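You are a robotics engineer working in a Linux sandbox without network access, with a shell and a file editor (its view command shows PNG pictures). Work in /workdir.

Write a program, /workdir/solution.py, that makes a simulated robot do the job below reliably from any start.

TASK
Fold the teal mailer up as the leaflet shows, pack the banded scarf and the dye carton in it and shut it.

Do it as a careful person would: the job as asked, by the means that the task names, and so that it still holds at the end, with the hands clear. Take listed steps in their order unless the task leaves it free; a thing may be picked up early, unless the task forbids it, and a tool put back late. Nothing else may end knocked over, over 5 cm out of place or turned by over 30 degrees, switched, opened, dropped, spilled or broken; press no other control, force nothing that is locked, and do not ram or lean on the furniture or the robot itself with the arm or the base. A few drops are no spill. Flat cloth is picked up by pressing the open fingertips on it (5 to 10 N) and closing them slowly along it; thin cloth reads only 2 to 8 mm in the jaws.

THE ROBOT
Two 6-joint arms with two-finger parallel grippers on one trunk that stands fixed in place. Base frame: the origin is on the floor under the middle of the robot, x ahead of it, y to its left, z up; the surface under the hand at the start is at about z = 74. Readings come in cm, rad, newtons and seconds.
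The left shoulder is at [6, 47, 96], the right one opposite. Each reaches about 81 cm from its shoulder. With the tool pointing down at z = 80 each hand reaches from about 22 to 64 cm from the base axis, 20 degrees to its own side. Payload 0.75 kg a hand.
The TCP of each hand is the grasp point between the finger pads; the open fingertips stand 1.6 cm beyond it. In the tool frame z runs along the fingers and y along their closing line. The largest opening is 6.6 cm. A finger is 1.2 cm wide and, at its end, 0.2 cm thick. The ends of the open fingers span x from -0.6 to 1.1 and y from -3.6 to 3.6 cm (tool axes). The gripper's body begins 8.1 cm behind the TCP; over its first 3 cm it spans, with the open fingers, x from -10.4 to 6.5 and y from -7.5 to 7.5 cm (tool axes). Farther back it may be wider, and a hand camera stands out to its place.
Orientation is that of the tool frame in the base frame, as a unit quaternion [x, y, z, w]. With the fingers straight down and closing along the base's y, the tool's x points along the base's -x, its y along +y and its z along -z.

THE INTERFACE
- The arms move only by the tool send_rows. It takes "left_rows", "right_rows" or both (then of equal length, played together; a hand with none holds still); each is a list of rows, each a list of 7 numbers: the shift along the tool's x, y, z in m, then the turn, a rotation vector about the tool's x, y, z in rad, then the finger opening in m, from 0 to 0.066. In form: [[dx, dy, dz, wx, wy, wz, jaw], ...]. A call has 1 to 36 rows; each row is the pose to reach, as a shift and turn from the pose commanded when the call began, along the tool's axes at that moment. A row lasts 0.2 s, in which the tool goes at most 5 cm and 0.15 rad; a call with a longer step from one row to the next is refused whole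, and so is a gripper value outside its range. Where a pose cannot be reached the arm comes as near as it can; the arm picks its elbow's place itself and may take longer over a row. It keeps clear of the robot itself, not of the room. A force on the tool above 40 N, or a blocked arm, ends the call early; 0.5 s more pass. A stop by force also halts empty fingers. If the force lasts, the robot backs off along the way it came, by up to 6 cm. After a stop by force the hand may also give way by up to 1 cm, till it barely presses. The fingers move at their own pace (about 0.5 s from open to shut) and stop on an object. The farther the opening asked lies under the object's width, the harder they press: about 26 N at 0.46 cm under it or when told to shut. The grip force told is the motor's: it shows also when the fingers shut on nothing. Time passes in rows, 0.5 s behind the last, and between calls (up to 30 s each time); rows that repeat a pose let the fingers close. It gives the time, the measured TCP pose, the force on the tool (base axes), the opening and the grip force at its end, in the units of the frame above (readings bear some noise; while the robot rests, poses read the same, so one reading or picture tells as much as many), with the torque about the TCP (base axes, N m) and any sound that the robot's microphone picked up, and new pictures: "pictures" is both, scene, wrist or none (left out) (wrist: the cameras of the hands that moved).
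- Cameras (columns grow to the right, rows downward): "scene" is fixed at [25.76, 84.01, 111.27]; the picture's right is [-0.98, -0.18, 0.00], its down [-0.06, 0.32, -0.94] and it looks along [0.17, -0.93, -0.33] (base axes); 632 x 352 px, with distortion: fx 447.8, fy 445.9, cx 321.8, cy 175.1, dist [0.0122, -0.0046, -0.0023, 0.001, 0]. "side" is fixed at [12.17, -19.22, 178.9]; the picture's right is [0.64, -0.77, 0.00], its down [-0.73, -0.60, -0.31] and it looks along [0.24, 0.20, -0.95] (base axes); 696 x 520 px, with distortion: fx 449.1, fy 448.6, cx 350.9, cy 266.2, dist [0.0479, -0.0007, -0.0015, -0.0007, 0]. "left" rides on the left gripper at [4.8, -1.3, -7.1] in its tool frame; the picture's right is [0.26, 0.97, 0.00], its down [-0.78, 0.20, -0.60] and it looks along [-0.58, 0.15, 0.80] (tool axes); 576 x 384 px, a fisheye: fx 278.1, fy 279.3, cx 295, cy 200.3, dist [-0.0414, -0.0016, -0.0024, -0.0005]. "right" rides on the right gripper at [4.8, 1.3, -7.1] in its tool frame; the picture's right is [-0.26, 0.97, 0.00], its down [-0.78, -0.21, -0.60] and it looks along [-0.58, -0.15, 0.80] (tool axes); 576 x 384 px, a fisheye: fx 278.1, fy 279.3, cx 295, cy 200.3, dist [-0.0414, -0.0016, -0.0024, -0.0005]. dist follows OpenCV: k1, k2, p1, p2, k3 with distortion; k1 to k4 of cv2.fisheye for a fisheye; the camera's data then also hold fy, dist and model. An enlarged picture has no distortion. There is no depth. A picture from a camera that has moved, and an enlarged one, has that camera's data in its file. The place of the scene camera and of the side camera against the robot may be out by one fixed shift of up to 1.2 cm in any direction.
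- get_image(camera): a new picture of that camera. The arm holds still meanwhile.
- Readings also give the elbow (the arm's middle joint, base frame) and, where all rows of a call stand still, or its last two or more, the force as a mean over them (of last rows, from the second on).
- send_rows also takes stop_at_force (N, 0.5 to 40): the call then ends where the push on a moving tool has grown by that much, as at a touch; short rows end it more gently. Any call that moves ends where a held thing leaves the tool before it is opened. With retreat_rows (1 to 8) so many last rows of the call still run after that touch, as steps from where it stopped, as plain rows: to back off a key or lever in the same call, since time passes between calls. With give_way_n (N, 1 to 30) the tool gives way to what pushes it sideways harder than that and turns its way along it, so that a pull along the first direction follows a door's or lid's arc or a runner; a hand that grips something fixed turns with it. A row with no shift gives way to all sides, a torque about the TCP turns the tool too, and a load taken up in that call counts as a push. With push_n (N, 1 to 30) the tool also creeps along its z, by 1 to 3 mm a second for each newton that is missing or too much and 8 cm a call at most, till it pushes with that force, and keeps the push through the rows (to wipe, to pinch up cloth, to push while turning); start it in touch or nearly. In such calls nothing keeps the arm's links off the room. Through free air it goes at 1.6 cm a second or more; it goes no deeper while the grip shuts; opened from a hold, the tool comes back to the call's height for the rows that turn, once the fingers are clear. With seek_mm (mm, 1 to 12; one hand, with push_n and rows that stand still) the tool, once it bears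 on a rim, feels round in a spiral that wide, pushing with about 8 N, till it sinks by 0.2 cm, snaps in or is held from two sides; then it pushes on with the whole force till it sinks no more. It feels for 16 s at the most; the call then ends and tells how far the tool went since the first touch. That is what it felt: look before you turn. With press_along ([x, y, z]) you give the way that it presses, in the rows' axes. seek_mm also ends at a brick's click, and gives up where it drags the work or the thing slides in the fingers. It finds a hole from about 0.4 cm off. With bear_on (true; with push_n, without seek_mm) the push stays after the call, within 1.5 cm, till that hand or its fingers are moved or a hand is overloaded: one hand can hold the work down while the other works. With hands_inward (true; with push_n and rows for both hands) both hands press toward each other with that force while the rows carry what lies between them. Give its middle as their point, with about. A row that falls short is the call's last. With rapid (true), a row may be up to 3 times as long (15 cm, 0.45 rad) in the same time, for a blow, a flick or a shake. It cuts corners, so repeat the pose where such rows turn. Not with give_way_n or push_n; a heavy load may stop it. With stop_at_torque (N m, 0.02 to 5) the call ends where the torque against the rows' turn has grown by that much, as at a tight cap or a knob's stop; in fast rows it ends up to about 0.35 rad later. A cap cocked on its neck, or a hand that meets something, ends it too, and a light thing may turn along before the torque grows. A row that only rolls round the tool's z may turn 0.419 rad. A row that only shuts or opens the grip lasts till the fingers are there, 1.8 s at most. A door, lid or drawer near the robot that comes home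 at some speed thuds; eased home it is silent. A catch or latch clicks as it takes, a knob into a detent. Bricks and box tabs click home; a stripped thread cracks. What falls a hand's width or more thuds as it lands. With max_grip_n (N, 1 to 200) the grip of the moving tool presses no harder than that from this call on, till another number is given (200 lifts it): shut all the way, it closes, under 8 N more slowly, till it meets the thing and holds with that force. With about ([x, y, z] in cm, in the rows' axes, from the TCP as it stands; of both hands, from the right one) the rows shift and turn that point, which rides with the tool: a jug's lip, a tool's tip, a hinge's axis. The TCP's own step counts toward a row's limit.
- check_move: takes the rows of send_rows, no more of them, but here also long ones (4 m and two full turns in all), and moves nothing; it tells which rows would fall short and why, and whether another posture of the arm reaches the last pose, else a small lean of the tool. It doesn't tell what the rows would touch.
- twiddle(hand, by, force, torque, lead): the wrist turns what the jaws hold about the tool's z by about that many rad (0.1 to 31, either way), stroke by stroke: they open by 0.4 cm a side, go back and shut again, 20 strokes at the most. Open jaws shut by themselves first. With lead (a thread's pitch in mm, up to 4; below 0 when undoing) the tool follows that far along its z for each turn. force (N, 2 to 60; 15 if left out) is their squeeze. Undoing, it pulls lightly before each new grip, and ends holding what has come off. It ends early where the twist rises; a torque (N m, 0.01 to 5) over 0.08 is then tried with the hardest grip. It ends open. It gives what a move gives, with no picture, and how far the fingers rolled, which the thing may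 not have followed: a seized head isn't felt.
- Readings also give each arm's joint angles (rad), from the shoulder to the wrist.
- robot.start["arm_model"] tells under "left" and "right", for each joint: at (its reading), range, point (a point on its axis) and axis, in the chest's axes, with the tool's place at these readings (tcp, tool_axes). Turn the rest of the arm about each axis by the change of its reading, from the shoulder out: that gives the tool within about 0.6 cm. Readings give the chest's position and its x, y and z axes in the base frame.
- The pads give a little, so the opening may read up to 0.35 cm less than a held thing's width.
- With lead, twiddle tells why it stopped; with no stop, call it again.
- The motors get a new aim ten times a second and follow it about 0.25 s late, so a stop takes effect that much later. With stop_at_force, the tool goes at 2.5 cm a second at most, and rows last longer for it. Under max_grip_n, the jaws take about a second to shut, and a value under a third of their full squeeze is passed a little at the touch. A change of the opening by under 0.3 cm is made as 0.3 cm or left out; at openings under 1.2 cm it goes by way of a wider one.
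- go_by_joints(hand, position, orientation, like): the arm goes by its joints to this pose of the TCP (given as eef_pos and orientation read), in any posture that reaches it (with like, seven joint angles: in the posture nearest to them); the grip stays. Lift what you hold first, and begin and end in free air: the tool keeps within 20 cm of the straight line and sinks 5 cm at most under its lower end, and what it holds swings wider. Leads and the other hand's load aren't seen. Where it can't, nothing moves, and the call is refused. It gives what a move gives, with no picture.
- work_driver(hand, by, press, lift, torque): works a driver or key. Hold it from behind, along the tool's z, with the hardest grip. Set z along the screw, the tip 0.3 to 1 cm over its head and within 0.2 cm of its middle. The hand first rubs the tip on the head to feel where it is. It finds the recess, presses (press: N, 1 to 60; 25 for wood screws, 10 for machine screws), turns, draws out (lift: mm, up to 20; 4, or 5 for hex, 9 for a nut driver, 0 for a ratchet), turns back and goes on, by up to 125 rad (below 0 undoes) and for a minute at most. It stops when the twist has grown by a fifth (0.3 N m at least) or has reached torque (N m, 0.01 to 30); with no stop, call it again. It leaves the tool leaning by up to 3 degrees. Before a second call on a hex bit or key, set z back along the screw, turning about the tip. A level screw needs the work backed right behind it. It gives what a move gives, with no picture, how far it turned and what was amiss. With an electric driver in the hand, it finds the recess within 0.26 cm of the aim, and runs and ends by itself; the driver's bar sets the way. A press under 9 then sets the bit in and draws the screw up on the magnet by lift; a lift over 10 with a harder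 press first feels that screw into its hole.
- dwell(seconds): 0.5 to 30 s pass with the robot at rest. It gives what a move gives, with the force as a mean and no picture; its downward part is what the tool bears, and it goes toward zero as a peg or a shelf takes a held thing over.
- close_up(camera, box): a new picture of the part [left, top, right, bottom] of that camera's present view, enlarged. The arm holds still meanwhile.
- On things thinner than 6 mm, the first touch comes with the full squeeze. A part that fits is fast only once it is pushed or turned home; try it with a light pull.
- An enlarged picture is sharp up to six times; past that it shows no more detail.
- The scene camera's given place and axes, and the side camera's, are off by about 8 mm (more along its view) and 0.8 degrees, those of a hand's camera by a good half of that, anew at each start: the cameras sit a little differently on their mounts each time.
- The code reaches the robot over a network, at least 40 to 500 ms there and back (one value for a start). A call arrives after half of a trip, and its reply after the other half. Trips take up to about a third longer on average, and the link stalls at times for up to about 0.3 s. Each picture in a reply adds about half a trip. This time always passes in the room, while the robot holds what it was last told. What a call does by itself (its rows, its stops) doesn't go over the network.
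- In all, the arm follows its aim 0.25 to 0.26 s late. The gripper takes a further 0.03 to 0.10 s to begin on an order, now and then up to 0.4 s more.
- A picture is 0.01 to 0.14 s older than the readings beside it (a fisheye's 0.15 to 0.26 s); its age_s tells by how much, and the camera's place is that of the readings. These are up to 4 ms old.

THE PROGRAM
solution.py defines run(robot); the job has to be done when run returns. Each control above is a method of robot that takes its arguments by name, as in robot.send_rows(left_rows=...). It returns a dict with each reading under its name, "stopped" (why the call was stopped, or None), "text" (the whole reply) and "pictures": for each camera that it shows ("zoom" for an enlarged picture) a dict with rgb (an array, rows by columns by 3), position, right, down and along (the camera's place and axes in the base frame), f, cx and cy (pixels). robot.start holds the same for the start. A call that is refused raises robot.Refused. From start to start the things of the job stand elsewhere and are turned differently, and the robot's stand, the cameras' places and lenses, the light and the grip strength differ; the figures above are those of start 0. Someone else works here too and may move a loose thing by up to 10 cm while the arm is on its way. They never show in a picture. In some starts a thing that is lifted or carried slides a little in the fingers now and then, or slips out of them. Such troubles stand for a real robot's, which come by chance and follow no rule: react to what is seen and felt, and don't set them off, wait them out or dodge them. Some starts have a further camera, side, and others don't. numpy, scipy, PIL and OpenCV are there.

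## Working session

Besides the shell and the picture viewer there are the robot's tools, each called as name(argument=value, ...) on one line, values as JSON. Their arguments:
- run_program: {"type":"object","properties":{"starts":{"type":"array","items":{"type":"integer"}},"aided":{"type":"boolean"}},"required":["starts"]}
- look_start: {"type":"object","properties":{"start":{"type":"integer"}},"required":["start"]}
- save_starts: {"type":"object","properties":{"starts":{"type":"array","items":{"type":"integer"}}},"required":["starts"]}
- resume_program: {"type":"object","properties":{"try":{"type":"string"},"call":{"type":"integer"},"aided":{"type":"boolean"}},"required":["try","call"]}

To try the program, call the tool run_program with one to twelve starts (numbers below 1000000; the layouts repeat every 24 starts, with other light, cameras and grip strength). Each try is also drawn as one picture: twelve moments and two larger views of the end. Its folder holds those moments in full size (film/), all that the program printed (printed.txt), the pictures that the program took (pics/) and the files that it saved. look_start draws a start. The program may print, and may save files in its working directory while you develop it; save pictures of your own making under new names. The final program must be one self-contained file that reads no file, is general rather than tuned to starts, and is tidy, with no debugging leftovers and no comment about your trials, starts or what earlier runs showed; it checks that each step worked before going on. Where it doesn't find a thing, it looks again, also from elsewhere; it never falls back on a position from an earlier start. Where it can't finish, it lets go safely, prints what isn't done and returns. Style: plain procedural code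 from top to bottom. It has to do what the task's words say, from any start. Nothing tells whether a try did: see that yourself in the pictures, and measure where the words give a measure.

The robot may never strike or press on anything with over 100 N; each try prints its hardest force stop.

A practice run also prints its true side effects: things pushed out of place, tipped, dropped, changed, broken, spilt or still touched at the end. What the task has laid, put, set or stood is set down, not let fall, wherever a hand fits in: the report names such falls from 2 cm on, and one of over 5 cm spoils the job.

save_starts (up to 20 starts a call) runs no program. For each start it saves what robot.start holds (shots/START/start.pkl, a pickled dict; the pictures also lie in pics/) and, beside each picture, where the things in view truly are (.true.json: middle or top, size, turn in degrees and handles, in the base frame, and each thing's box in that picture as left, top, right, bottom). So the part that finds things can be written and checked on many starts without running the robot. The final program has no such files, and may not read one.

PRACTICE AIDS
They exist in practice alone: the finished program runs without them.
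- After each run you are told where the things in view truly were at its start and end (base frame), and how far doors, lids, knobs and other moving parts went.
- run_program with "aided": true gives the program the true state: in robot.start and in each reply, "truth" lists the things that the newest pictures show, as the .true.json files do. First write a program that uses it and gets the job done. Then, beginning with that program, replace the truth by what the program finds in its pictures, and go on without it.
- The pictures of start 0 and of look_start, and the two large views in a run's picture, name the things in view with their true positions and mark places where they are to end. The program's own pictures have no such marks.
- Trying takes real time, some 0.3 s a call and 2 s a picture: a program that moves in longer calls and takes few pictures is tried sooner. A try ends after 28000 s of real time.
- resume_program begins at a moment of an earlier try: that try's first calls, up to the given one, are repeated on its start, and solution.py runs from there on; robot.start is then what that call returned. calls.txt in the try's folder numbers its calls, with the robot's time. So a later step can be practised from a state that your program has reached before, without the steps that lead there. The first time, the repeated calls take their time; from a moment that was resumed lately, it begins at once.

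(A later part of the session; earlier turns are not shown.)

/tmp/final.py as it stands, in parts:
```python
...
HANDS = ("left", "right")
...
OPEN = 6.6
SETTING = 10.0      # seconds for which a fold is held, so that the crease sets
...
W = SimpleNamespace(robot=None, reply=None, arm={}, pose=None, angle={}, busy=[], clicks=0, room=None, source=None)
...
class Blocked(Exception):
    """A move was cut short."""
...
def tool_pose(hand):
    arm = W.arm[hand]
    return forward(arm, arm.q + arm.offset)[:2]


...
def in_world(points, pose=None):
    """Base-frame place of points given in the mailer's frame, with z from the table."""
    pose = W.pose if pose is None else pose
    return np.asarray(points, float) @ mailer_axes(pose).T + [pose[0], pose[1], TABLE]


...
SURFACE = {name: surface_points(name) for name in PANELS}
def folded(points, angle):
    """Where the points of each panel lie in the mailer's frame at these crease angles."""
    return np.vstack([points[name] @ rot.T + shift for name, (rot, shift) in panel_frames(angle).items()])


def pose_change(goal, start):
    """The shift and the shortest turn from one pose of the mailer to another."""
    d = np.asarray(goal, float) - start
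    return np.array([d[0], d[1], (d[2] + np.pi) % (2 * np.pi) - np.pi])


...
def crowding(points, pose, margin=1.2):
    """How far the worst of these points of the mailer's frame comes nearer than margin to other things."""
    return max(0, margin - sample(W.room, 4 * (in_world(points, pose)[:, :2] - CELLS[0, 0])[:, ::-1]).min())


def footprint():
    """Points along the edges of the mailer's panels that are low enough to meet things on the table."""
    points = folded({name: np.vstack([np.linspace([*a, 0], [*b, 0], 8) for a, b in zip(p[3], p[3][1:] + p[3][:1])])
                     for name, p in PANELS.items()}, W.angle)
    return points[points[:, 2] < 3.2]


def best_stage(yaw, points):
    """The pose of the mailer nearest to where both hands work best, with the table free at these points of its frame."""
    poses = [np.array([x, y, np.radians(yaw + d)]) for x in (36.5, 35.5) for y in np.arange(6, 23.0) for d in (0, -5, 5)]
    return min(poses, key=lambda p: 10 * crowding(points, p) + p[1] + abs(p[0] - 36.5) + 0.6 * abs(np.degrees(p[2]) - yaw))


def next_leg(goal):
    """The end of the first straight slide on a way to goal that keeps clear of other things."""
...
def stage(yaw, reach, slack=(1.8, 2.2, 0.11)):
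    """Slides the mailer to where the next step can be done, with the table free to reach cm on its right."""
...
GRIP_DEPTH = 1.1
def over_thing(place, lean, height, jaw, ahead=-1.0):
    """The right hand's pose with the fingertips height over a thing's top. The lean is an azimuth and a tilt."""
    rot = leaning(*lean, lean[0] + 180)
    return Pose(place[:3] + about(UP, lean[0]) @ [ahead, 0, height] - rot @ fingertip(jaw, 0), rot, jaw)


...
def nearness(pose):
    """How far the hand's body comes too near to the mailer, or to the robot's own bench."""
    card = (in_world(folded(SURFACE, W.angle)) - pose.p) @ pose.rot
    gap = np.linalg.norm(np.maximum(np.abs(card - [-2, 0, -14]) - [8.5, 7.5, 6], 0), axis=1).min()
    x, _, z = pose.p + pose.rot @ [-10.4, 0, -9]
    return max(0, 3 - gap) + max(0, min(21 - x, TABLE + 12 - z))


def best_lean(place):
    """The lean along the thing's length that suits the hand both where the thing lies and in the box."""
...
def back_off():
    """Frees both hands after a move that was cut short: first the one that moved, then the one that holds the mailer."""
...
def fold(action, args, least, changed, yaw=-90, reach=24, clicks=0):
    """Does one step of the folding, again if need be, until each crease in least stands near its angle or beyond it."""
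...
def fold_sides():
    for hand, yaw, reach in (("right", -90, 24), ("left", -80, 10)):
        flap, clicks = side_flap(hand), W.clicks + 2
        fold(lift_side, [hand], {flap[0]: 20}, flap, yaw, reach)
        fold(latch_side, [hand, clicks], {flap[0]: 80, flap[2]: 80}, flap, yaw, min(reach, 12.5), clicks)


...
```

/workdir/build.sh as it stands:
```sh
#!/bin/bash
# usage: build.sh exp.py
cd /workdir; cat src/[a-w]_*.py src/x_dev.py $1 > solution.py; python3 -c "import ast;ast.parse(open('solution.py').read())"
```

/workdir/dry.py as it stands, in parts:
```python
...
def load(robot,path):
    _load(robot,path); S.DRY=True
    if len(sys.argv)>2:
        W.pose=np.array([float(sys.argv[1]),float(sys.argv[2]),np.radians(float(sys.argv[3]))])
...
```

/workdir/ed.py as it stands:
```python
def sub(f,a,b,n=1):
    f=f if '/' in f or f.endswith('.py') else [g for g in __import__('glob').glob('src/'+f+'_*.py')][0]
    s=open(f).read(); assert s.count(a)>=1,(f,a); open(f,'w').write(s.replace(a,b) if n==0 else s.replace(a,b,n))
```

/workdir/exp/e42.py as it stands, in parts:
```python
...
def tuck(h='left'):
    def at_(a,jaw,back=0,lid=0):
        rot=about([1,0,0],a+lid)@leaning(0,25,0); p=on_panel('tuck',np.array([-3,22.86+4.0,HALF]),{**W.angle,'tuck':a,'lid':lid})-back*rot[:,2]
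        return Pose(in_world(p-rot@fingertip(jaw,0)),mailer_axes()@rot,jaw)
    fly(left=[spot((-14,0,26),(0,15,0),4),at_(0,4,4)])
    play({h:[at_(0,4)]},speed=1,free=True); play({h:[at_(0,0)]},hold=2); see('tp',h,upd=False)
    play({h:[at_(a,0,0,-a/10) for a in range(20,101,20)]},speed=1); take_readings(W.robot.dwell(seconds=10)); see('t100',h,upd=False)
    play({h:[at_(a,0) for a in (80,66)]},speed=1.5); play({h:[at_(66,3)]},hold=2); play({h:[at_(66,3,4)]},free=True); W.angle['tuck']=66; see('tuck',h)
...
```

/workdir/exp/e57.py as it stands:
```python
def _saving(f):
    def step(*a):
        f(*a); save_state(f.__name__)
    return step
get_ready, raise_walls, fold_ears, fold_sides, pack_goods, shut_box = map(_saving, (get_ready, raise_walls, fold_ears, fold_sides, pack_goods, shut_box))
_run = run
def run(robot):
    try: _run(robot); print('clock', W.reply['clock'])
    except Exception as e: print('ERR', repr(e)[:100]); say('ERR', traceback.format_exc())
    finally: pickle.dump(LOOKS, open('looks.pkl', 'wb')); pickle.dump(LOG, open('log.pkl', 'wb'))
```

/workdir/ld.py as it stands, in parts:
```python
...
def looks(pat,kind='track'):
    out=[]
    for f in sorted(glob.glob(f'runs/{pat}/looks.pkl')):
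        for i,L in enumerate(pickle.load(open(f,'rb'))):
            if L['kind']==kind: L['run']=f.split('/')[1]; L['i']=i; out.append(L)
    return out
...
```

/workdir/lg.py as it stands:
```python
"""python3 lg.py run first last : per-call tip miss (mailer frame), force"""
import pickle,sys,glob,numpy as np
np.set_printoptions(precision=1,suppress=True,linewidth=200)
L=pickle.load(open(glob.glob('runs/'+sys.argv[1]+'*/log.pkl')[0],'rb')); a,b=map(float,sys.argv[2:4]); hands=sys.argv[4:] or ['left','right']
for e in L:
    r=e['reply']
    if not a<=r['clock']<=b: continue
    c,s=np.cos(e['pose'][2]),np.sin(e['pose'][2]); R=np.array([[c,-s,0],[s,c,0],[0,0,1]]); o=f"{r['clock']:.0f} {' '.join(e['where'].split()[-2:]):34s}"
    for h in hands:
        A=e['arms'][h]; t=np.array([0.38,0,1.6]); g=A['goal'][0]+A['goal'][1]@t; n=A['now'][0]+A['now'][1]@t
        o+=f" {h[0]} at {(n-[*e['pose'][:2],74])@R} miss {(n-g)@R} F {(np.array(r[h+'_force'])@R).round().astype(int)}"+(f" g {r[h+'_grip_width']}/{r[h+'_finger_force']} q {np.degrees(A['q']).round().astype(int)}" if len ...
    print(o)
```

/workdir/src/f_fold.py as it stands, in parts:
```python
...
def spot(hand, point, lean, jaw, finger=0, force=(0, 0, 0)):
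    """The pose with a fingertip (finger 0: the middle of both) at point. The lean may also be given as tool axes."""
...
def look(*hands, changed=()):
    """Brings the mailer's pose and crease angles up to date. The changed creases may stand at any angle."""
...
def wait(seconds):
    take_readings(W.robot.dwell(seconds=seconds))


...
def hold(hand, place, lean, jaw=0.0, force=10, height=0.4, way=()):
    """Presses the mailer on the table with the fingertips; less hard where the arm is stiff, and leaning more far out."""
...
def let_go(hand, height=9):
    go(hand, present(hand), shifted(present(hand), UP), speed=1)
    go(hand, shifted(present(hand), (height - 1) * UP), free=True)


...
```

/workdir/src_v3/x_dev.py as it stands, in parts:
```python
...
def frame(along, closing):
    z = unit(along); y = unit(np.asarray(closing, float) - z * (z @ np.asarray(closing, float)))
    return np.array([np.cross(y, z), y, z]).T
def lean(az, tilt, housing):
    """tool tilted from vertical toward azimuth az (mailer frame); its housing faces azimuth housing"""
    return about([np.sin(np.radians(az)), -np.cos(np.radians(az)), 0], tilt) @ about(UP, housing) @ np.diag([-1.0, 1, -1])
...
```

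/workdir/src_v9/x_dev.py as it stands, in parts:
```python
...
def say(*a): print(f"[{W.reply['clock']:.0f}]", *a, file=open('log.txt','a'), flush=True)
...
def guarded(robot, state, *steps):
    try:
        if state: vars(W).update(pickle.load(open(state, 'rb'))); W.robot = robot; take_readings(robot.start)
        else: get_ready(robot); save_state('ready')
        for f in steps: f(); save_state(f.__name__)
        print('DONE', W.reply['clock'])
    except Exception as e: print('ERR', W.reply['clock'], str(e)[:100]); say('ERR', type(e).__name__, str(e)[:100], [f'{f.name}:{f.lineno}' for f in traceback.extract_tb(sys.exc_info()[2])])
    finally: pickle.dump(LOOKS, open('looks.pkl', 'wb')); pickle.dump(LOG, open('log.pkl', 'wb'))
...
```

```bash
cd /workdir; cat > sl.py <<'EOF'
import glob,re,numpy as np
np.set_printoptions(precision=1,suppress=True,linewidth=200)
num=lambda s:np.array(list(map(float,s.split(','))))
A=[];B=[]
for d in sorted(glob.glob('runs/07[89]_*')+glob.glob('runs/08[23]_*')):
    L=[l for l in open(d+'/log.txt') if 'TEXT' not in l and 'BLOCKED' not in l]; prev=None
    for i,l in enumerate(L):
        m=re.search(r'slide \((.*?)\) > \((.*?)\) goal',l)
        if m and 'stage' in L[i+1]:
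            a,b=num(m[1]),num(m[2]); c=num(re.search(r'\((.*?)\)',L[i+1])[1]); step=b-a; short=b-c
            if prev is not None and prev[0]==i-2:
                comp=np.clip(np.clip(prev[1],-np.array([1.5,1.5,3.5]),[1.5,1.5,3.5]),np.minimum(step,0),np.maximum(step,0))
                A.append(short);B.append(short-comp)
                if abs(comp*[1,1,.3]).max()>0.7: print(d[5:],'step',step,'short',short,'comp',comp,'res',short-comp)
            prev=(i,short)
print(len(A),np.sqrt(np.mean(np.square(A),0)),np.sqrt(np.mean(np.square(B),0)))
EOF
python3 sl.py
```

```text
079_start48 step [ 3.4 -1.9  6. ] short [ 0.7 -0.5  2. ] comp [ 1.5 -1.5  3.5] res [-0.8  1.  -1.5]
079_start49 step [ 1.5 -0.3  1. ] short [ 0.1 -0.1  0. ] comp [ 1.5 -0.3  1. ] res [-1.4  0.2 -1. ]
079_start51 step [-0.5 -1.4  4. ] short [-0.3 -0.4  1. ] comp [-0.5 -1.4  3.5] res [ 0.2  1.  -2.5]
079_start52 step [ -4.4   3.3 -26. ] short [-2.4  0.1 -9. ] comp [-1.   0.3 -3. ] res [-1.4 -0.2 -6. ]
079_start52 step [-2.4  0.1 -9. ] short [-1.6 -0.4 -3. ] comp [-1.5  0.1 -3.5] res [-0.1 -0.5  0.5]
079_start52 step [-1.6 -0.4 -3. ] short [-0.9 -0.3 -2. ] comp [-1.5 -0.4 -3. ] res [0.6 0.1 1. ]
079_start52 step [-1.2 -1.8 -9. ] short [-0.3 -0.2 -1. ] comp [-1.2 -1.5 -3.5] res [0.9 1.3 2.5]
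079_start54 step [-0.8 -1.6  3. ] short [-0.5 -0.4  1. ] comp [-0.8 -1.5  3. ] res [ 0.3  1.1 -2. ]
079_start56 step [  1.5   1.9 -34. ] short [-0.5  0.1 -6. ] comp [ 0.3  0.2 -3.5] res [-0.8 -0.1 -2.5]
079_start56 step [-0.5  0.1 -6. ] short [-0.3  0.1 -2. ] comp [-0.5  0.1 -3.5] res [0.2 0.  1.5]
079_start57 step [ 6.5 -8.3  2. ] short [ 0.7 -1.6 -1. ] comp [ 1.5 -1.5  2. ] res [-0.8 -0.1 -3. ]
079_start57 step [ 0.7 -1.6 -1. ] short [ 0.  -0.6 -1. ] comp [ 0.7 -1.5 -1. ] res [-0.7  0.9  0. ]
079_start59 step [ 1.8 -2.1 -3. ] short [ 0.1 -0.8 -1. ] comp [ 1.5 -1.5 -3. ] res [-1.4  0.7  2. ]
082_start60 step [ 0.4  1.6 -4. ] short [-0.1  0.2  0. ] comp [ 0.4  1.5 -3.5] res [-0.5 -1.3  3.5]
082_start61 step [ 1.3  1.2 -2. ] short [0.1 0.3 0. ] comp [ 1.3  1.2 -2. ] res [-1.2 -0.9  2. ]
082_start62 step [ 1.4 -0.1 -6. ] short [ 0.3 -0.1 -2. ] comp [ 1.4 -0.1 -3.5] res [-1.1  0.   1.5]
082_start65 step [ -4.5  -1.2 -15. ] short [-2.9 -0.4 -8. ] comp [-1.5 -1.2 -3.5] res [-1.4  0.8 -4.5]
082_start65 step [-2.9 -0.4 -8. ] short [-1.2 -0.1 -3. ] comp [-1.5 -0.4 -3.5] res [0.3 0.3 0.5]
082_start65 step [-1.2 -0.1 -3. ] short [-0.7 -0.2 -2. ] comp [-1.2 -0.1 -3. ] res [ 0.5 -0.1  1. ]
082_start66 step [ 0.4 -0.4 -6. ] short [ 0.2 -0.1 -2. ] comp [ 0.4 -0.4 -3.5] res [-0.2  0.3  1.5]
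082_start67 step [-0.9 -0.6 -4. ] short [-0.4 -0.5 -2. ] comp [-0.9 -0.6 -3.5] res [0.5 0.1 1.5]
082_start68 step [ 0.1  0.7 -4. ] short [-0.2  0.  -1. ] comp [ 0.1  0.7 -3.5] res [-0.3 -0.7  2.5]
082_start69 step [ 2.2 -0.1 -9. ] short [ 1.4 -0.1 -5. ] comp [ 1.5 -0.1 -3.5] res [-0.1  0.  -1.5]
082_start69 step [ 1.4 -0.1 -5. ] short [ 0.6 -0.2 -3. ] comp [ 1.4 -0.1 -3.5] res [-0.8 -0.1  0.5]
082_start70 step [ -0.5  -8.1 -34. ] short [ -0.4  -7.  -33. ] comp [-0.2 -1.5 -3.5] res [ -0.2  -5.5 -29.5]
082_start70 step [ -0.4  -7.  -33. ] short [ -6.3  -1.1 -22. ] comp [-0.4 -1.5 -3.5] res [ -5.9   0.4 -18.5]
082_start70 step [ -6.3  -1.1 -22. ] short [-0.9  0.  -2. ] comp [-1.5 -1.1 -3.5] res [0.6 1.1 1.5]
083_start72 step [ 1.9 -1.3  3. ] short [ 0.2 -0.2  1. ] comp [ 1.5 -1.3  3. ] res [-1.3  1.1 -2. ]
083_start73 step [ 0.6 -2.3  0. ] short [ 0.  -0.8  0. ] comp [ 0.6 -1.5  0. ] res [-0.6  0.7  0. ]
083_start75 step [-0.3 -1.6  4. ] short [-0.3 -0.5  1. ] comp [-0.3 -1.5  3.5] res [ 0.   1.  -2.5]
083_start76 step [ -4.7   3.2 -27. ] short [ -3.1   0.6 -11. ] comp [-1.3  0.2 -3.5] res [-1.8  0.4 -7.5]
083_start76 step [ -3.1   0.6 -11. ] short [-1.9  0.  -5. ] comp [-1.5  0.6 -3.5] res [-0.4 -0.6 -1.5]
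083_start76 step [-1.9  0.  -5. ] short [-1.6 -0.1 -4. ] comp [-1.5  0.  -3.5] res [-0.1 -0.1 -0.5]
083_start76 step [-1.6 -0.1 -4. ] short [-1.3  0.  -4. ] comp [-1.5 -0.1 -3.5] res [ 0.2  0.1 -0.5]
083_start76 step [-1.3  0.  -4. ] short [-1.1 -0.1 -3. ] comp [-1.3  0.  -3.5] res [ 0.2 -0.1  0.5]
083_start76 step [-1.1 -0.1 -3. ] short [-1.  -0.4 -3. ] comp [-1.1 -0.1 -3. ] res [ 0.1 -0.3  0. ]
083_start76 step [-1.  -0.4 -3. ] short [-0.7 -0.5 -2. ] comp [-1.  -0.4 -3. ] res [ 0.3 -0.1  1. ]
083_start77 step [ 0.9 -1.5  1. ] short [ 0.3 -0.3  1. ] comp [ 0.9 -1.5  1. ] res [-0.6  1.2  0. ]
083_start78 step [-0.6 -1.6  2. ] short [-0.5 -0.5  1. ] comp [-0.6 -1.5  2. ] res [ 0.1  1.  -1. ]
083_start80 step [ 0.   0.2 -4. ] short [-0.1  0.  -1. ] comp [ 0.   0.2 -3.5] res [-0.1 -0.2  2.5]
083_start81 step [ 0.5 -2.  -1. ] short [ 0.1 -1.  -1. ] comp [ 0.5 -1.5 -1. ] res [-0.4  0.5  0. ]
46 [1.4 1.1 6.7] [1.1 1.  5.6]
```

```bash
cd /workdir; cp -r src src_v10; PYTHONPATH=. python3 - <<'EOF'
from ed import sub
sub('g', '''def best_stage(yaw, points):
    """The pose of the mailer nearest to where both hands work best, with the table free at these points of its frame."""
    poses = [np.array([x, y, np.radians(yaw + d)]) for x in (36.5, 35.5) for y in np.arange(6, 23.0) for d in (0, -5, 5)]
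''', '''def best_stage(yaw, points, least_y):
    """The pose of the mailer nearest to where both hands work best, with the table free at these points of its frame."""
    poses = [np.array([x, y, np.radians(yaw + d)]) for x in (36.5, 35.5) for y in range(max(6, least_y), 23) for d in (0, -5, 5)]
''')
sub('g', '''def stage(yaw, reach, slack=(1.8, 2.2, 0.11)):
    """Slides the mailer to where the next step can be done, with the table free to reach cm on its right."""
    for _ in range(8):
        points = np.vstack([footprint(), [(reach, y, 0) for y in range(-7, 8)], [(reach - 3, y, 0) for y in range(-12, 13)]])
        goal = best_stage(yaw, points)
        if ((np.abs(pose_change(goal, W.pose)) < slack).all() and W.pose[1] < 23
                and crowding(points, W.pose) < crowding(points, goal) + 0.9):
            return
        flat = max(W.angle[hand + " outer"] + W.angle[hand + " inner"] for hand in HANDS) < 12
        try:
            (drag_blank if flat else slide_box)(next_leg(goal))
        except Blocked:
            back_off()
        look(*HANDS)
''', '''def stage(yaw, reach, slack=(1.8, 2.2, 0.11), least_y=0):
    """Slides the mailer to where the next step can be done, with the table free to reach cm on its right.

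    After a slide that got less than half way, the next aims beyond the goal, and in the end a rougher place will do."""
    lag = np.zeros(3)
    for tries in range(10):
        points = np.vstack([footprint(), [(reach, y, 0) for y in range(-7, 8)], [(reach - 3, y, 0) for y in range(-12, 13)]])
        start, goal, ease = W.pose, best_stage(yaw, points, least_y), max(1, tries / 4)
        if ((np.abs(pose_change(goal, start)) / ease < slack).all() and least_y - ease < start[1] < 22 + ease
                and crowding(points, start) < crowding(points, goal) + 0.9 * ease):
            return
        flat = max(W.angle[hand + " outer"] + W.angle[hand + " inner"] for hand in HANDS) < 12
        step = next_leg(goal) - start
        step += np.clip(lag, np.minimum(step, 0), np.maximum(step, 0))
        try:
            (drag_blank if flat else slide_box)(start + step)
        except Blocked:
            back_off()
        look(*HANDS)
        lag = np.clip(step - 2 * pose_change(W.pose, start), (-1.5, -1.5, -0.06), (1.5, 1.5, 0.06))
''')
sub('f', '''    hold(hand, (inward - 9, -2.5), (0, 54, 180), 4.0, force, 7.0, [spot(hand, (-19, -2, 17), (0, 30, 150), 4.0)])
''', '''    """Presses on the side wall's top; farther inward if the fingers slide off it."""
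    for more in (0, 0.6, 1.2):
        hold(hand, (inward + more - 9, -2.5), (0, 54, 180), 4.0, force, 7.0, [spot(hand, (-19, -2, 17), (0, 30, 150), 4.0)])
        if tool_pose(hand)[0][2] > W.arm[hand].goal[0][2] - 0.8:
            return
        let_go(hand)
    raise Blocked("the fingers slide off the side wall")
''')
sub('f', '''    let_go("left", 8)
    let_go("right")
''', '''    let_go("left", 8)
    let_go("right")


def press_lid():
    """Presses a lid home that stands ajar with its tuck flap inside."""
    hold("left", (-2, -3), (90, 10, 0), force=8, height=6.4)
    wait(SETTING)
    let_go("left")
''')
sub('w', '''            stage(yaw, reach)
''', '''            if reach:
                stage(yaw, reach)
''')
sub('w', '''    fold(shut_lid, [], {"lid": 85}, ["lid", "tuck"], -88, 10)
''', '''    fold(shut_lid, [], {"lid": 70}, ["lid", "tuck"], -88, 10)
    fold(press_lid, [], {"lid": 85}, ["lid", "tuck"], reach=None)
''')
sub('i', '''def nearness(pose):
    """How far the hand's body comes too near to the mailer, or to the robot's own bench."""
    card = (in_world(folded(SURFACE, W.angle)) - pose.p) @ pose.rot
''', '''def nearness(pose, mailer=None):
    """How far the hand's body comes too near to the mailer, or to the robot's own bench."""
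    card = (in_world(folded(SURFACE, W.angle), mailer) - pose.p) @ pose.rot
''')
sub('i', '''def take_thing(goods, place):
''', '''def make_way(place):
    """Slides the box to where it can be packed, far enough off for the hand to get at the thing past the upright lid."""
    pose = over_thing(place, best_lean(place), -GRIP_DEPTH, OPEN)
    stage(-88, 14.5, least_y=min(range(14), key=lambda y: y + 10 * nearness(pose, (36.5, y, np.radians(-88)))))


def take_thing(goods, place):
''')
sub('i', '''            stage(-88, 14.5)
''', '''            make_way(place)
''')
EOF
cat > mw.py <<'EOF'
import sys,glob,pickle,numpy as np
exec(''.join(open(f).read() for f in sorted(glob.glob('src/[a-w]_*.py'))))
np.set_printoptions(precision=1,suppress=True,linewidth=200)
for d in sorted(glob.glob('runs/08[23]_*')):
    if not glob.glob(d+'/fold_sides.state'): continue
    vars(W).update(pickle.load(open(d+'/fold_sides.state','rb'))); Ls=[L for L in pickle.load(open(d+'/looks.pkl','rb')) if L['kind']=='thing' and 'seek' in L['where']]; o=[]
    for L in Ls[:2]:
        W.pose=L['pose']; W.angle=L['angle']; place=L['near']; lean=best_lean(place); pose=over_thing(place,lean,-GRIP_DEPTH,OPEN)
        y=min(range(14), key=lambda y: y + 10 * nearness(pose, (36.5, y, np.radians(-88))))
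        W.pose=np.array([36.5,max(y,6),np.radians(-88)]); l2=best_lean(place)
        o.append(f"{L['name'][:6]} box y {L['pose'][1]:.1f} lean {lean[0]%360:.0f},{lean[1]} least {y} then {l2[0]%360:.0f},{l2[1]} near {nearness(over_thing(place,l2,-GRIP_DEPTH,OPEN)):.1f}")
    print(d[5:],' | '.join(o))
EOF
python3 mw.py
```

```text
082_start60 banded box y 6.5 lean 210,11 least 0 then 210,21 near 0.0 | dye ca box y 6.4 lean 200,21 least 0 then 200,21 near 0.0
082_start61 banded box y 6.2 lean 200,16 least 0 then 200,21 near 0.0 | dye ca box y 5.6 lean 190,21 least 0 then 190,21 near 0.0
082_start62 banded box y 7.6 lean 160,21 least 0 then 160,21 near 0.0 | dye ca box y 7.6 lean 150,21 least 0 then 150,21 near 0.0
082_start63 banded box y 6.8 lean 130,21 least 0 then 130,21 near 0.0 | dye ca box y 6.8 lean 120,21 least 0 then 120,21 near 0.0
082_start65 banded box y 6.6 lean 190,16 least 0 then 10,26 near 0.0 | dye ca box y 5.8 lean 170,21 least 0 then 170,21 near 0.0
082_start66 banded box y 6.1 lean 260,16 least 0 then 260,21 near 0.0 | dye ca box y 5.7 lean 250,21 least 0 then 250,21 near 0.0
082_start67 banded box y 6.3 lean 290,16 least 6 then 110,21 near 0.0 | dye ca box y 5.8 lean 100,21 least 0 then 100,21 near 0.0
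082_start68 banded box y 6.1 lean 280,16 least 0 then 280,21 near 0.0 | dye ca box y 5.9 lean 270,21 least 0 then 270,21 near 0.0
082_start69 banded box y 6.7 lean 220,16 least 0 then 220,21 near 0.0 | dye ca box y 5.7 lean 210,21 least 0 then 210,21 near 0.0
082_start70 banded box y 6.3 lean 180,16 least 1 then 180,21 near 0.0 | dye ca box y 5.9 lean 170,21 least 0 then 170,21 near 0.0
082_start71 banded box y 6.3 lean 260,16 least 6 then 80,26 near 0.0 | dye ca box y 5.9 lean 70,21 least 0 then 70,26 near 0.0
083_start72 banded box y 6.1 lean 150,16 least 0 then 150,21 near 0.0 | dye ca box y 5.7 lean 140,21 least 0 then 140,21 near 0.0
083_start73 banded box y 6.2 lean 250,16 least 8 then 70,26 near 0.0 | dye ca box y 5.9 lean 60,21 least 0 then 60,26 near 0.0
083_start74 banded box y 7.6 lean 260,21 least 0 then 260,21 near 0.0 | dye ca box y 7.6 lean 250,21 least 4 then 250,21 near 0.0
083_start75 banded box y 6.4 lean 180,11 least 0 then 0,26 near 0.0 | dye ca box y 5.8 lean 350,21 least 8 then 350,26 near 0.0
083_start77 banded box y 6.4 lean 210,16 least 8 then 210,26 near 0.0 | dye ca box y 6.0 lean 190,21 least 0 then 190,21 near 0.0
083_start78 banded box y 6.5 lean 230,11 least 6 then 230,11 near 0.0 | dye ca box y 6.0 lean 220,21 least 0 then 220,21 near 0.0
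083_start79 banded box y 6.1 lean 270,16 least 5 then 270,21 near 0.1 | dye ca box y 5.9 lean 260,21 least 5 then 260,21 near 0.0
083_start80 banded box y 6.0 lean 280,16 least 0 then 280,21 near 0.0 | dye ca box y 5.9 lean 270,26 least 1 then 270,21 near 0.0
083_start81 banded box y 6.1 lean 210,11 least 0 then 210,21 near 0.0 | dye ca box y 8.2 lean 200,26 least 9 then 200,26 near 0.0
083_start82 banded box y 6.3 lean 110,16 least 0 then 110,21 near 0.0 | dye ca box y 6.0 lean 100,21 least 0 then 100,21 near 0.0
083_start83 banded box y 6.3 lean 190,11 least 1 then 10,26 near 0.0 | dye ca box y 10.3 lean 0,26 least 13 then 0,26 near 0.0
```

```bash
cd /workdir; cat mkstate.py; cat exp/e56.py; grep -E " 143[5-9]\.| 144[0-5]\." runs/083_start83/calls.txt; grep -c . runs/083_start83/calls.txt; grep "STATE\|fold_tuck\|tuck=56" runs/083_start83/log.txt | tail -4
```

```text
"""python3 mkstate.py RUN base.state clock clicks out : W as it was just after the look that ended at clock"""
import pickle,sys,numpy as np
run,base,clock,clicks,out=sys.argv[1:6]; clock=float(clock); d='runs/'+run+'/'
S=pickle.load(open(d+base,'rb')); L=pickle.load(open(d+'log.pkl','rb')); K=pickle.load(open(d+'looks.pkl','rb'))
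e=min(L,key=lambda e:abs(e['reply']['clock']-clock)); nxt=[k for k in K if k['clock']>clock+0.3 and k['kind']=='track'][0]
for h,a in S['arm'].items():
    A=e['arms'][h]
    for k in ('goal','force','jaw','q','offset','lead','command'): setattr(a,k,A[k])
    a.way=np.full(6,0.5)
S['pose']=nxt['pose']; S['angle']=nxt['angle']; S['clicks']=int(clicks)
pickle.dump(S,open(out,'wb')); print(e['reply']['clock'],e['where'],S['pose'],{k:round(v) for k,v in S['angle'].items()})
def step0():
    hand='left'
    pinch_front_wall('right'); look_while_held(hand)
    arc = [at_flap_end(hand, (0, top, inner), 0, (0, tilt, -85), 6.0, -1, bear) for top, inner, tilt, bear in ((12, 14, 8, 5.5), (13, 27, 14, 5))]
    lift_edge(hand, "left inner", ROLL_AT, 6.0, (0, 5, -85), -1, arc)
    back_off_ = _back_off; back_off_(); look(*HANDS, changed=side_flap(hand)); probe('pre', 'left')
def step1():
    hand='left'
    pinch_front_wall('right'); look_while_held(hand)
    loosen_side(hand); probe('loosened', 'left')
    raise_side(hand); fly(left=[home(hand)]); free_front_wall('right'); look(*HANDS, changed=side_flap(hand))
def run(robot):
    W.bias = np.zeros(3)
    guarded(robot,'/workdir/runs/079_start58/left.state',step0,step1)
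514 1436.1 s send_rows
515 1437.0 s send_rows
562
[1230] STATE pack_goods real 2061
[1401] step/shut_box/fold_tuck/look_while_held (36.8,7.2,-85) 
[1437] step/shut_box (36.8,7.4,-85) tuck=56
[1558] STATE shut_box real 2610
```

```bash
cd /workdir; python3 mkstate.py 083_start83 pack_goods.state 1437 4 runs/083_start83/tuck.state; cat > exp/e58.py <<'EOF'
def step0():
    fold(shut_lid, [], {"lid": 70}, ["lid", "tuck"], -88, 10); say('after shut', W.angle['lid'])
    fold(press_lid, [], {"lid": 85}, ["lid", "tuck"], reach=None)
def run(robot):
    W.bias = np.zeros(3)
    guarded(robot,'/workdir/runs/083_start83/tuck.state',step0)
EOF
./build.sh exp/e58.py
```

```text
1437.0 step:1742 shut_box:1631 look:809 pictures:517 [36.79657477  7.40751358 -1.47870373] {'base': 0, 'front': 91, 'back': 91, 'lid': -4, 'tuck': 56, 'left outer': 90, 'left top': 90, 'left inner': 90, 'left front ear': 90, 'left back ear': 90, 'left wing': 86, 'right outer': 90, 'right top': 90, 'right inner': 90, 'right front ear': 90, 'right back ear': 90, 'right wing': 94}
```

resume_program(try="083_start83", call=515)

```text
start 83: the program ran to its end; ended at 1501 s after 24 calls; force stops 1, the hardest at 40 N; side effects: none; picture: runs/084_start83/film.png
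truly, at the start (base frame, cm): teal mailer middle [32.3, 24.7, 74.1], turned -85.0 degrees; banded scarf middle [49.0, -19.1, 75.8], turned -169.0 degrees; teal mailer inside top [32.7, 24.8, 74.3], turned -85.0 degrees; dye carton middle [47.7, -9.2, 75.8], turned -178.0 degrees; teal mailer left back ear middle [39.9, 37.0, 74.1], turned to 0.0 degrees (shut 90.0, open 0.0); teal mailer back wall middle [41.1, 25.5, 74.1], turned to -0.0 degrees (shut 90.0, open 0.0); teal mailer left lid wing middle [48.8, 36.8, 74.1], turned to 0.0 degrees (shut 90.0, open 0.0); teal mailer lid middle [49.7, 26.3, 74.1], turned to -0.0 degrees (shut 90.0, open 0.0); teal mailer right inner wall middle [34.1, 5.4, 74.1], turned to 0.0 degrees (shut 90.0, open 0.0); teal mailer left outer wall middle [31.2, 37.2, 74.1], turned to -0.0 degrees (shut 90.0, open 0.0); teal mailer right wall top middle [33.8, 8.8, 74.1], turned to 0.0 degrees (shut 90.0, open 0.0); teal mailer left wall top middle [30.9, 40.7, 74.1], turned to 0.0 degrees (shut 90.0, open 0.0); goods board middle [48.3, -14.1, 74.4], turned -173.0 degrees; teal mailer left inner wall middle [30.5, 44.1, 74.1], turned to 0.0 degrees (shut 90.0, open 0.0); teal mailer tuck flap middle [57.9, 27.1, 74.1], turned to -0.0 degrees (shut 90.0, open 0.0); teal mailer right outer wall middle [33.5, 12.3, 74.1], turned to -0.0 degrees (shut 90.0, open 0.0)
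truly, at the end (base frame, cm): teal mailer middle [36.8, 8.3, 74.1], turned -85.0 degrees; banded scarf middle [36.4, 8.6, 75.2], turned -85.0 degrees; teal mailer inside top [37.2, 8.3, 74.3], turned -85.0 degrees; dye carton middle [36.2, 8.0, 77.1], turned -83.0 degrees; teal mailer left wall top middle [36.0, 17.3, 80.4], turned to 93.9 degrees (shut 90.0, open 0.0); teal mailer right wall top middle [37.5, -0.7, 80.5], turned to 87.8 degrees (shut 90.0, open 0.0); teal mailer left outer wall middle [36.0, 17.6, 77.3], turned to 89.6 degrees (shut 90.0, open 0.0); teal mailer left lid wing middle [36.2, 16.5, 77.9], turned to 89.1 degrees (shut 90.0, open 0.0); teal mailer right outer wall middle [37.5, -1.0, 77.3], turned to 89.6 degrees (shut 90.0, open 0.0); teal mailer left front ear middle [32.9, 17.0, 77.2], turned to 89.5 degrees (shut 90.0, open 0.0); teal mailer left inner wall middle [36.1, 16.9, 77.3], turned to 85.5 degrees (shut 90.0, open 0.0); teal mailer right lid wing middle [37.5, 0.1, 77.9], turned to 89.7 degrees (shut 90.0, open 0.0); teal mailer right inner wall middle [37.5, -0.3, 77.4], turned to 91.5 degrees (shut 90.0, open 0.0); teal mailer right front ear middle [34.3, -0.9, 77.2], turned to 89.7 degrees (shut 90.0, open 0.0); teal mailer left back ear middle [39.1, 17.5, 77.1], turned to 89.5 degrees (shut 90.0, open 0.0); teal mailer right back ear middle [40.6, -0.4, 77.1], turned to 89.8 degrees (shut 90.0, open 0.0)
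truly, parts that move: teal mailer left back ear turns from 90 (shut) to 0 (open) degrees: 0 at the start, -42 to 168.3 on the way, 89.5 at the end; teal mailer back wall turns from 90 (shut) to 0 (open) degrees: -0 at the start, -0 to 102.7 on the way, 90.6 at the end; teal mailer left lid wing turns from 90 (shut) to 0 (open) degrees: 0 at the start, -2.2 to 149 on the way, 89.1 at the end; teal mailer lid turns from 90 (shut) to 0 (open) degrees: -0 at the start, -19.5 to 91.5 on the way, 91.5 at the end; teal mailer right inner wall turns from 90 (shut) to 0 (open) degrees: 0 at the start, 0 to 110.7 on the way, 91.5 at the end; teal mailer left outer wall turns from 90 (shut) to 0 (open) degrees: -0 at the start, -0.8 to 90.8 on the way, 89.6 at the end; teal mailer right wall top turns from 90 (shut) to 0 (open) degrees: 0 at the start, -0.6 to 95.4 on the way, 87.8 at the end; teal mailer left wall top turns from 90 (shut) to 0 (open) degrees: 0 at the start, -0.9 to 98.5 on the way, 93.9 at the end
DONE 1500.5
```

```bash
cd /workdir; cat runs/084_start83/log.txt | cut -c1-220; python3 lg.py 084_start83 1437 1501 | grep -v "look:" | cut -c1-175
```

```text
[1460] step0/shut_lid/look_while_held (36.9,7.4,-85) 
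[1500] step0 (37.1,7.7,-84) lid=90 tuck=85
[1500] after shut 89.67434570553658
[1500] STATE step0 real 2467
1437                                    l at [-17.7  -0.8  18.3] miss [0.1 0.2 0.3] F [-1 -2  3] r at [18.2 -1.  18.2] miss [0.  0.1 0.2] F [ 5 -6 -4]
1444 hold:842 fly:297                   l at [-17.7  -0.8  18.2] miss [0.1 0.2 0.2] F [-1  0  3] r at [ 9.  -2.6  9. ] miss [ 0.  -0.1 -0. ] F [0 2 3]
1446 hold_side_wall:855 hold:843        l at [-17.7  -0.8  18.2] miss [0.1 0.2 0.2] F [-1 -1  2] r at [ 8.9 -2.5  7.5] miss [-0.  0. -0.] F [ 3 -3  4]
1447 hold_side_wall:855 hold:844        l at [-17.7  -0.8  18.2] miss [0.1 0.2 0.2] F [-1  0  2] r at [ 9.2 -2.7  5.9] miss [ 0.2 -0.2 -1.1] F [ 5 -7  4]
1448 hold_side_wall:855 hold:845        l at [-17.7  -0.8  18.2] miss [0.1 0.2 0.2] F [-1 -1  2] r at [ 9.4 -2.8  5.3] miss [ 0.4 -0.3 -1.7] F [0 1 3]
1450 hold_side_wall:858 let_go:863      l at [-17.7  -0.8  18.2] miss [0.1 0.2 0.2] F [ 0 -1  1] r at [ 9.  -2.4  8. ] miss [0.  0.1 0. ] F [-8  9 -7]
1451 hold_side_wall:858 let_go:864      l at [-17.7  -0.8  18.2] miss [0.2 0.2 0.2] F [-1  0  2] r at [ 8.9 -2.5 16.2] miss [-0.   0.   0.2] F [ 1 -1 -6]
1454 hold:842 fly:297                   l at [-17.7  -0.9  18.2] miss [0.2 0.1 0.2] F [-1  0  0] r at [ 8.3 -2.8  9. ] miss [-0.  -0.3 -0. ] F [-1  3  4]
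1456 hold_side_wall:855 hold:843        l at [-17.7  -0.9  18.2] miss [0.2 0.1 0.2] F [-1 -1  0] r at [ 8.4 -2.9  7.1] miss [ 0.  -0.4 -0.4] F [ 7 -9  4]
1457 hold_side_wall:855 hold:844        l at [-17.7  -0.9  18.1] miss [0.2 0.1 0.1] F [-1 -1  1] r at [ 8.2 -2.5  7. ] miss [-0.2 -0.   0. ] F [ 6 -6 12]
1458 hold_side_wall:855 hold:845        l at [-17.7  -0.9  18.1] miss [0.2 0.1 0.1] F [-1 -1  1] r at [ 8.2 -2.5  7. ] miss [-0.1 -0.   0. ] F [ 6 -7 17]
1462 shut_lid:1213 fly:297              l at [-3.   6.4 23.1] miss [ 0.   0.1 -0.4] F [-15 -11  -5] r at [ 8.2 -2.6  6.9] miss [-0.1 -0.  -0.1] F [ 7 -6 17]
1464 step0:1768 shut_lid:1214           l at [-2.8  6.3 19.8] miss [ 0.2  0.  -0.3] F [3 3 6] r at [ 8.2 -2.6  6.9] miss [-0.1 -0.  -0.1] F [ 7 -6 18]
1472 step0:1768 shut_lid:1215           l at [-2.7 -2.7  8.8] miss [ 0.3 -0.3  0.2] F [ 2 -3  9] r at [ 8.2 -2.6  6.9] miss [-0.2 -0.  -0.1] F [ 5 -4 18]
1473 step0:1768 shut_lid:1215           l at [-2.7 -2.8  8. ] miss [ 0.3 -0.3  0.1] F [ 0 -2  7] r at [ 8.2 -2.6  6.9] miss [-0.2 -0.  -0.1] F [ 5 -5 18]
1477 step0:1768 shut_lid:1218           l at [-3.2 -5.2  5.8] miss [-0.2  0.1 -0.3] F [-5 -3 16] r at [ 8.2 -2.6  6.8] miss [-0.1 -0.  -0.2] F [ 4 -2 16]
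1488 shut_lid:1219 wait:830             l at [-3.1 -5.3  5.8] miss [-0.1  0.  -0.3] F [-3 -2 18] r at [ 8.2 -2.6  6.8] miss [-0.1 -0.  -0.2] F [ 4 -3 16]
1489 shut_lid:1220 let_go:863           l at [-3.1 -5.2  6.9] miss [-0.1  0.1 -0.3] F [ 0  1 -6] r at [ 8.2 -2.6  6.8] miss [-0.1 -0.  -0.2] F [ 4 -3 16]
1490 shut_lid:1220 let_go:864           l at [-3.  -5.3 13.9] miss [-0.   0.  -0.3] F [-1  0 -6] r at [ 8.2 -2.6  6.8] miss [-0.1 -0.  -0.2] F [ 4 -3 16]
1492 shut_lid:1221 let_go:863           l at [-3.  -5.2 14. ] miss [-0.   0.1 -0.1] F [ 0 -1 -6] r at [ 8.2 -2.4  8. ] miss [-0.1  0.2 -0. ] F [-6  8 -7]
1493 shut_lid:1221 let_go:864           l at [-3.  -5.2 14. ] miss [ 0.   0.1 -0.1] F [ 1  0 -5] r at [ 8.2 -2.8 15.8] miss [-0.1 -0.2 -0.2] F [ 1 -1 -6]
```

```bash
cd /workdir; cat > exp/e59.py <<'EOF'
def hold_side_wall(hand, force=7, inward=1.0):
    hold(hand, (inward - 9, -2.5), (0, 54, 180), 4.0, force, 7.0, [spot(hand, (-19, -2, 17), (0, 30, 150), 4.0)])
def step0():
    fold(shut_lid, [], {"lid": 70}, ["lid", "tuck"], -88, 10); say('after shut', W.angle['lid'])
    W.angle['lid'] = min(W.angle['lid'], 84)
    fold(press_lid, [], {"lid": 85}, ["lid", "tuck"], reach=None)
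def run(robot):
    W.bias = np.zeros(3)
    guarded(robot,'/workdir/runs/083_start83/tuck.state',step0)
EOF
./build.sh exp/e59.py
```

```text
(no output)
```

resume_program(try="083_start83", call=515)

```text
start 83: the program ran to its end; ended at 1516 s after 27 calls; force stops 0; side effects: none; picture: runs/085_start83/film.png
truly, at the start (base frame, cm): teal mailer middle [32.3, 24.7, 74.1], turned -85.0 degrees; banded scarf middle [49.0, -19.1, 75.8], turned -169.0 degrees; teal mailer inside top [32.7, 24.8, 74.3], turned -85.0 degrees; dye carton middle [47.7, -9.2, 75.8], turned -178.0 degrees; teal mailer left back ear middle [39.9, 37.0, 74.1], turned to 0.0 degrees (shut 90.0, open 0.0); teal mailer back wall middle [41.1, 25.5, 74.1], turned to -0.0 degrees (shut 90.0, open 0.0); teal mailer left lid wing middle [48.8, 36.8, 74.1], turned to 0.0 degrees (shut 90.0, open 0.0); teal mailer lid middle [49.7, 26.3, 74.1], turned to -0.0 degrees (shut 90.0, open 0.0); teal mailer right inner wall middle [34.1, 5.4, 74.1], turned to 0.0 degrees (shut 90.0, open 0.0); teal mailer left outer wall middle [31.2, 37.2, 74.1], turned to -0.0 degrees (shut 90.0, open 0.0); teal mailer right wall top middle [33.8, 8.8, 74.1], turned to 0.0 degrees (shut 90.0, open 0.0); teal mailer left wall top middle [30.9, 40.7, 74.1], turned to 0.0 degrees (shut 90.0, open 0.0); goods board middle [48.3, -14.1, 74.4], turned -173.0 degrees; teal mailer left inner wall middle [30.5, 44.1, 74.1], turned to 0.0 degrees (shut 90.0, open 0.0); teal mailer tuck flap middle [57.9, 27.1, 74.1], turned to -0.0 degrees (shut 90.0, open 0.0); teal mailer right outer wall middle [33.5, 12.3, 74.1], turned to -0.0 degrees (shut 90.0, open 0.0)
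truly, at the end (base frame, cm): teal mailer middle [36.6, 8.5, 74.1], turned -84.0 degrees; banded scarf middle [36.2, 8.8, 75.2], turned -83.0 degrees; teal mailer inside top [37.0, 8.5, 74.3], turned -84.0 degrees; dye carton middle [35.9, 8.2, 77.1], turned -82.0 degrees; teal mailer right wall top middle [37.5, -0.5, 80.5], turned to 88.0 degrees (shut 90.0, open 0.0); teal mailer left wall top middle [35.6, 17.4, 80.4], turned to 93.9 degrees (shut 90.0, open 0.0); teal mailer right outer wall middle [37.6, -0.8, 77.3], turned to 89.6 degrees (shut 90.0, open 0.0); teal mailer left outer wall middle [35.6, 17.8, 77.3], turned to 89.6 degrees (shut 90.0, open 0.0); teal mailer left lid wing middle [35.8, 16.7, 77.9], turned to 89.0 degrees (shut 90.0, open 0.0); teal mailer right lid wing middle [37.6, 0.3, 77.9], turned to 89.7 degrees (shut 90.0, open 0.0); teal mailer right inner wall middle [37.5, -0.1, 77.4], turned to 91.3 degrees (shut 90.0, open 0.0); teal mailer left inner wall middle [35.6, 17.0, 77.3], turned to 85.4 degrees (shut 90.0, open 0.0); teal mailer lid middle [36.6, 8.5, 80.2], turned to 91.5 degrees (shut 90.0, open 0.0); goods board middle [48.3, -14.1, 74.4], turned -173.0 degrees; teal mailer front wall middle [30.9, 7.8, 77.3], turned to 89.4 degrees (shut 90.0, open 0.0); teal mailer tuck flap middle [31.2, 7.9, 77.2], turned to 88.1 degrees (shut 90.0, open 0.0)
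truly, parts that move: teal mailer left back ear turns from 90 (shut) to 0 (open) degrees: 0 at the start, 0 to 0 on the way, 0 at the end; teal mailer back wall turns from 90 (shut) to 0 (open) degrees: -0 at the start, -0 to 91 on the way, 90.9 at the end; teal mailer left lid wing turns from 90 (shut) to 0 (open) degrees: 0 at the start, 0 to 89.1 on the way, 89 at the end; teal mailer lid turns from 90 (shut) to 0 (open) degrees: -0 at the start, -2.9 to 91.5 on the way, 91.5 at the end; teal mailer right inner wall turns from 90 (shut) to 0 (open) degrees: 0 at the start, 0 to 91.3 on the way, 91.3 at the end; teal mailer left outer wall turns from 90 (shut) to 0 (open) degrees: -0 at the start, -0 to 89.6 on the way, 89.6 at the end; teal mailer right wall top turns from 90 (shut) to 0 (open) degrees: 0 at the start, 0 to 88.1 on the way, 88 at the end; teal mailer left wall top turns from 90 (shut) to 0 (open) degrees: 0 at the start, 0 to 94 on the way, 93.9 at the end
DONE 1515.9
```

```bash
cd /workdir; cat runs/085_start83/log.txt | cut -c1-220; python3 lg.py 085_start83 1490 1516 left | grep -v "look:" | cut -c1-150; ./build.sh exp/e57.py; cp -r src src_v11; grep -n '"""\|#' src/[a-w]_*.py | grep -i "start [0-9]\|trial\|run [0-9]\|layout" | head
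```

```text
[1450] step0/shut_lid/look_while_held (36.8,7.4,-85) 
[1491] step0 (36.8,7.9,-83) lid=86 tuck=91
[1491] after shut 86.18576695236375
[1516] step0 (36.8,7.9,-82) lid=85 tuck=85
[1516] STATE step0 real 102
1496 hold:842 fly:297                   l at [-2.  -3.1  8.2] miss [-0.  -0.1 -0.2] F [2 1 5] g 0.0/24.5 q [ 60  29  93 -16  54 -18]
1497 press_lid:1226 hold:843            l at [-2.  -3.1  6.6] miss [ 0.  -0.1 -0.3] F [2 0 4] g 0.0/24.7 q [ 60  31  94 -16  52 -17]
1499 press_lid:1226 hold:844            l at [-1.9 -3.1  6.3] miss [ 0.1 -0.1 -0.1] F [ 2  1 19] g 0.0/24.2 q [ 60  31  94 -16  51 -17]
1500 press_lid:1226 hold:845            l at [-1.9 -3.1  6.3] miss [ 0.1 -0.1 -0.1] F [ 3  0 22] g 0.0/25.0 q [ 60  31  94 -16  51 -17]
1511 press_lid:1227 wait:830            l at [-1.9 -3.1  6.3] miss [ 0.1 -0.1 -0.1] F [ 1  0 22] g 0.0/24.1 q [ 60  31  94 -16  51 -17]
1512 press_lid:1228 let_go:863          l at [-1.9 -3.2  7.1] miss [ 0.1 -0.2 -0.3] F [-2  0 -6] g 0.0/25.1 q [ 60  30  94 -16  53 -17]
1513 press_lid:1228 let_go:864          l at [-1.7 -3.1 15.2] miss [ 0.3 -0.1 -0.2] F [-1  0 -6] g 0.0/24.2 q [ 60  23  88 -14  65 -20]
```

```bash
cd /workdir; PYTHONPATH=. python3 - <<'EOF'
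from ed import sub
sub('w', '{"lid": 85}, ["lid", "tuck"], reach=None', '{"lid": 89}, ["lid", "tuck"], reach=None')
EOF
./build.sh exp/e57.py; rm -rf src_v11; cp -r src src_v11
```

```text
(no output)
```

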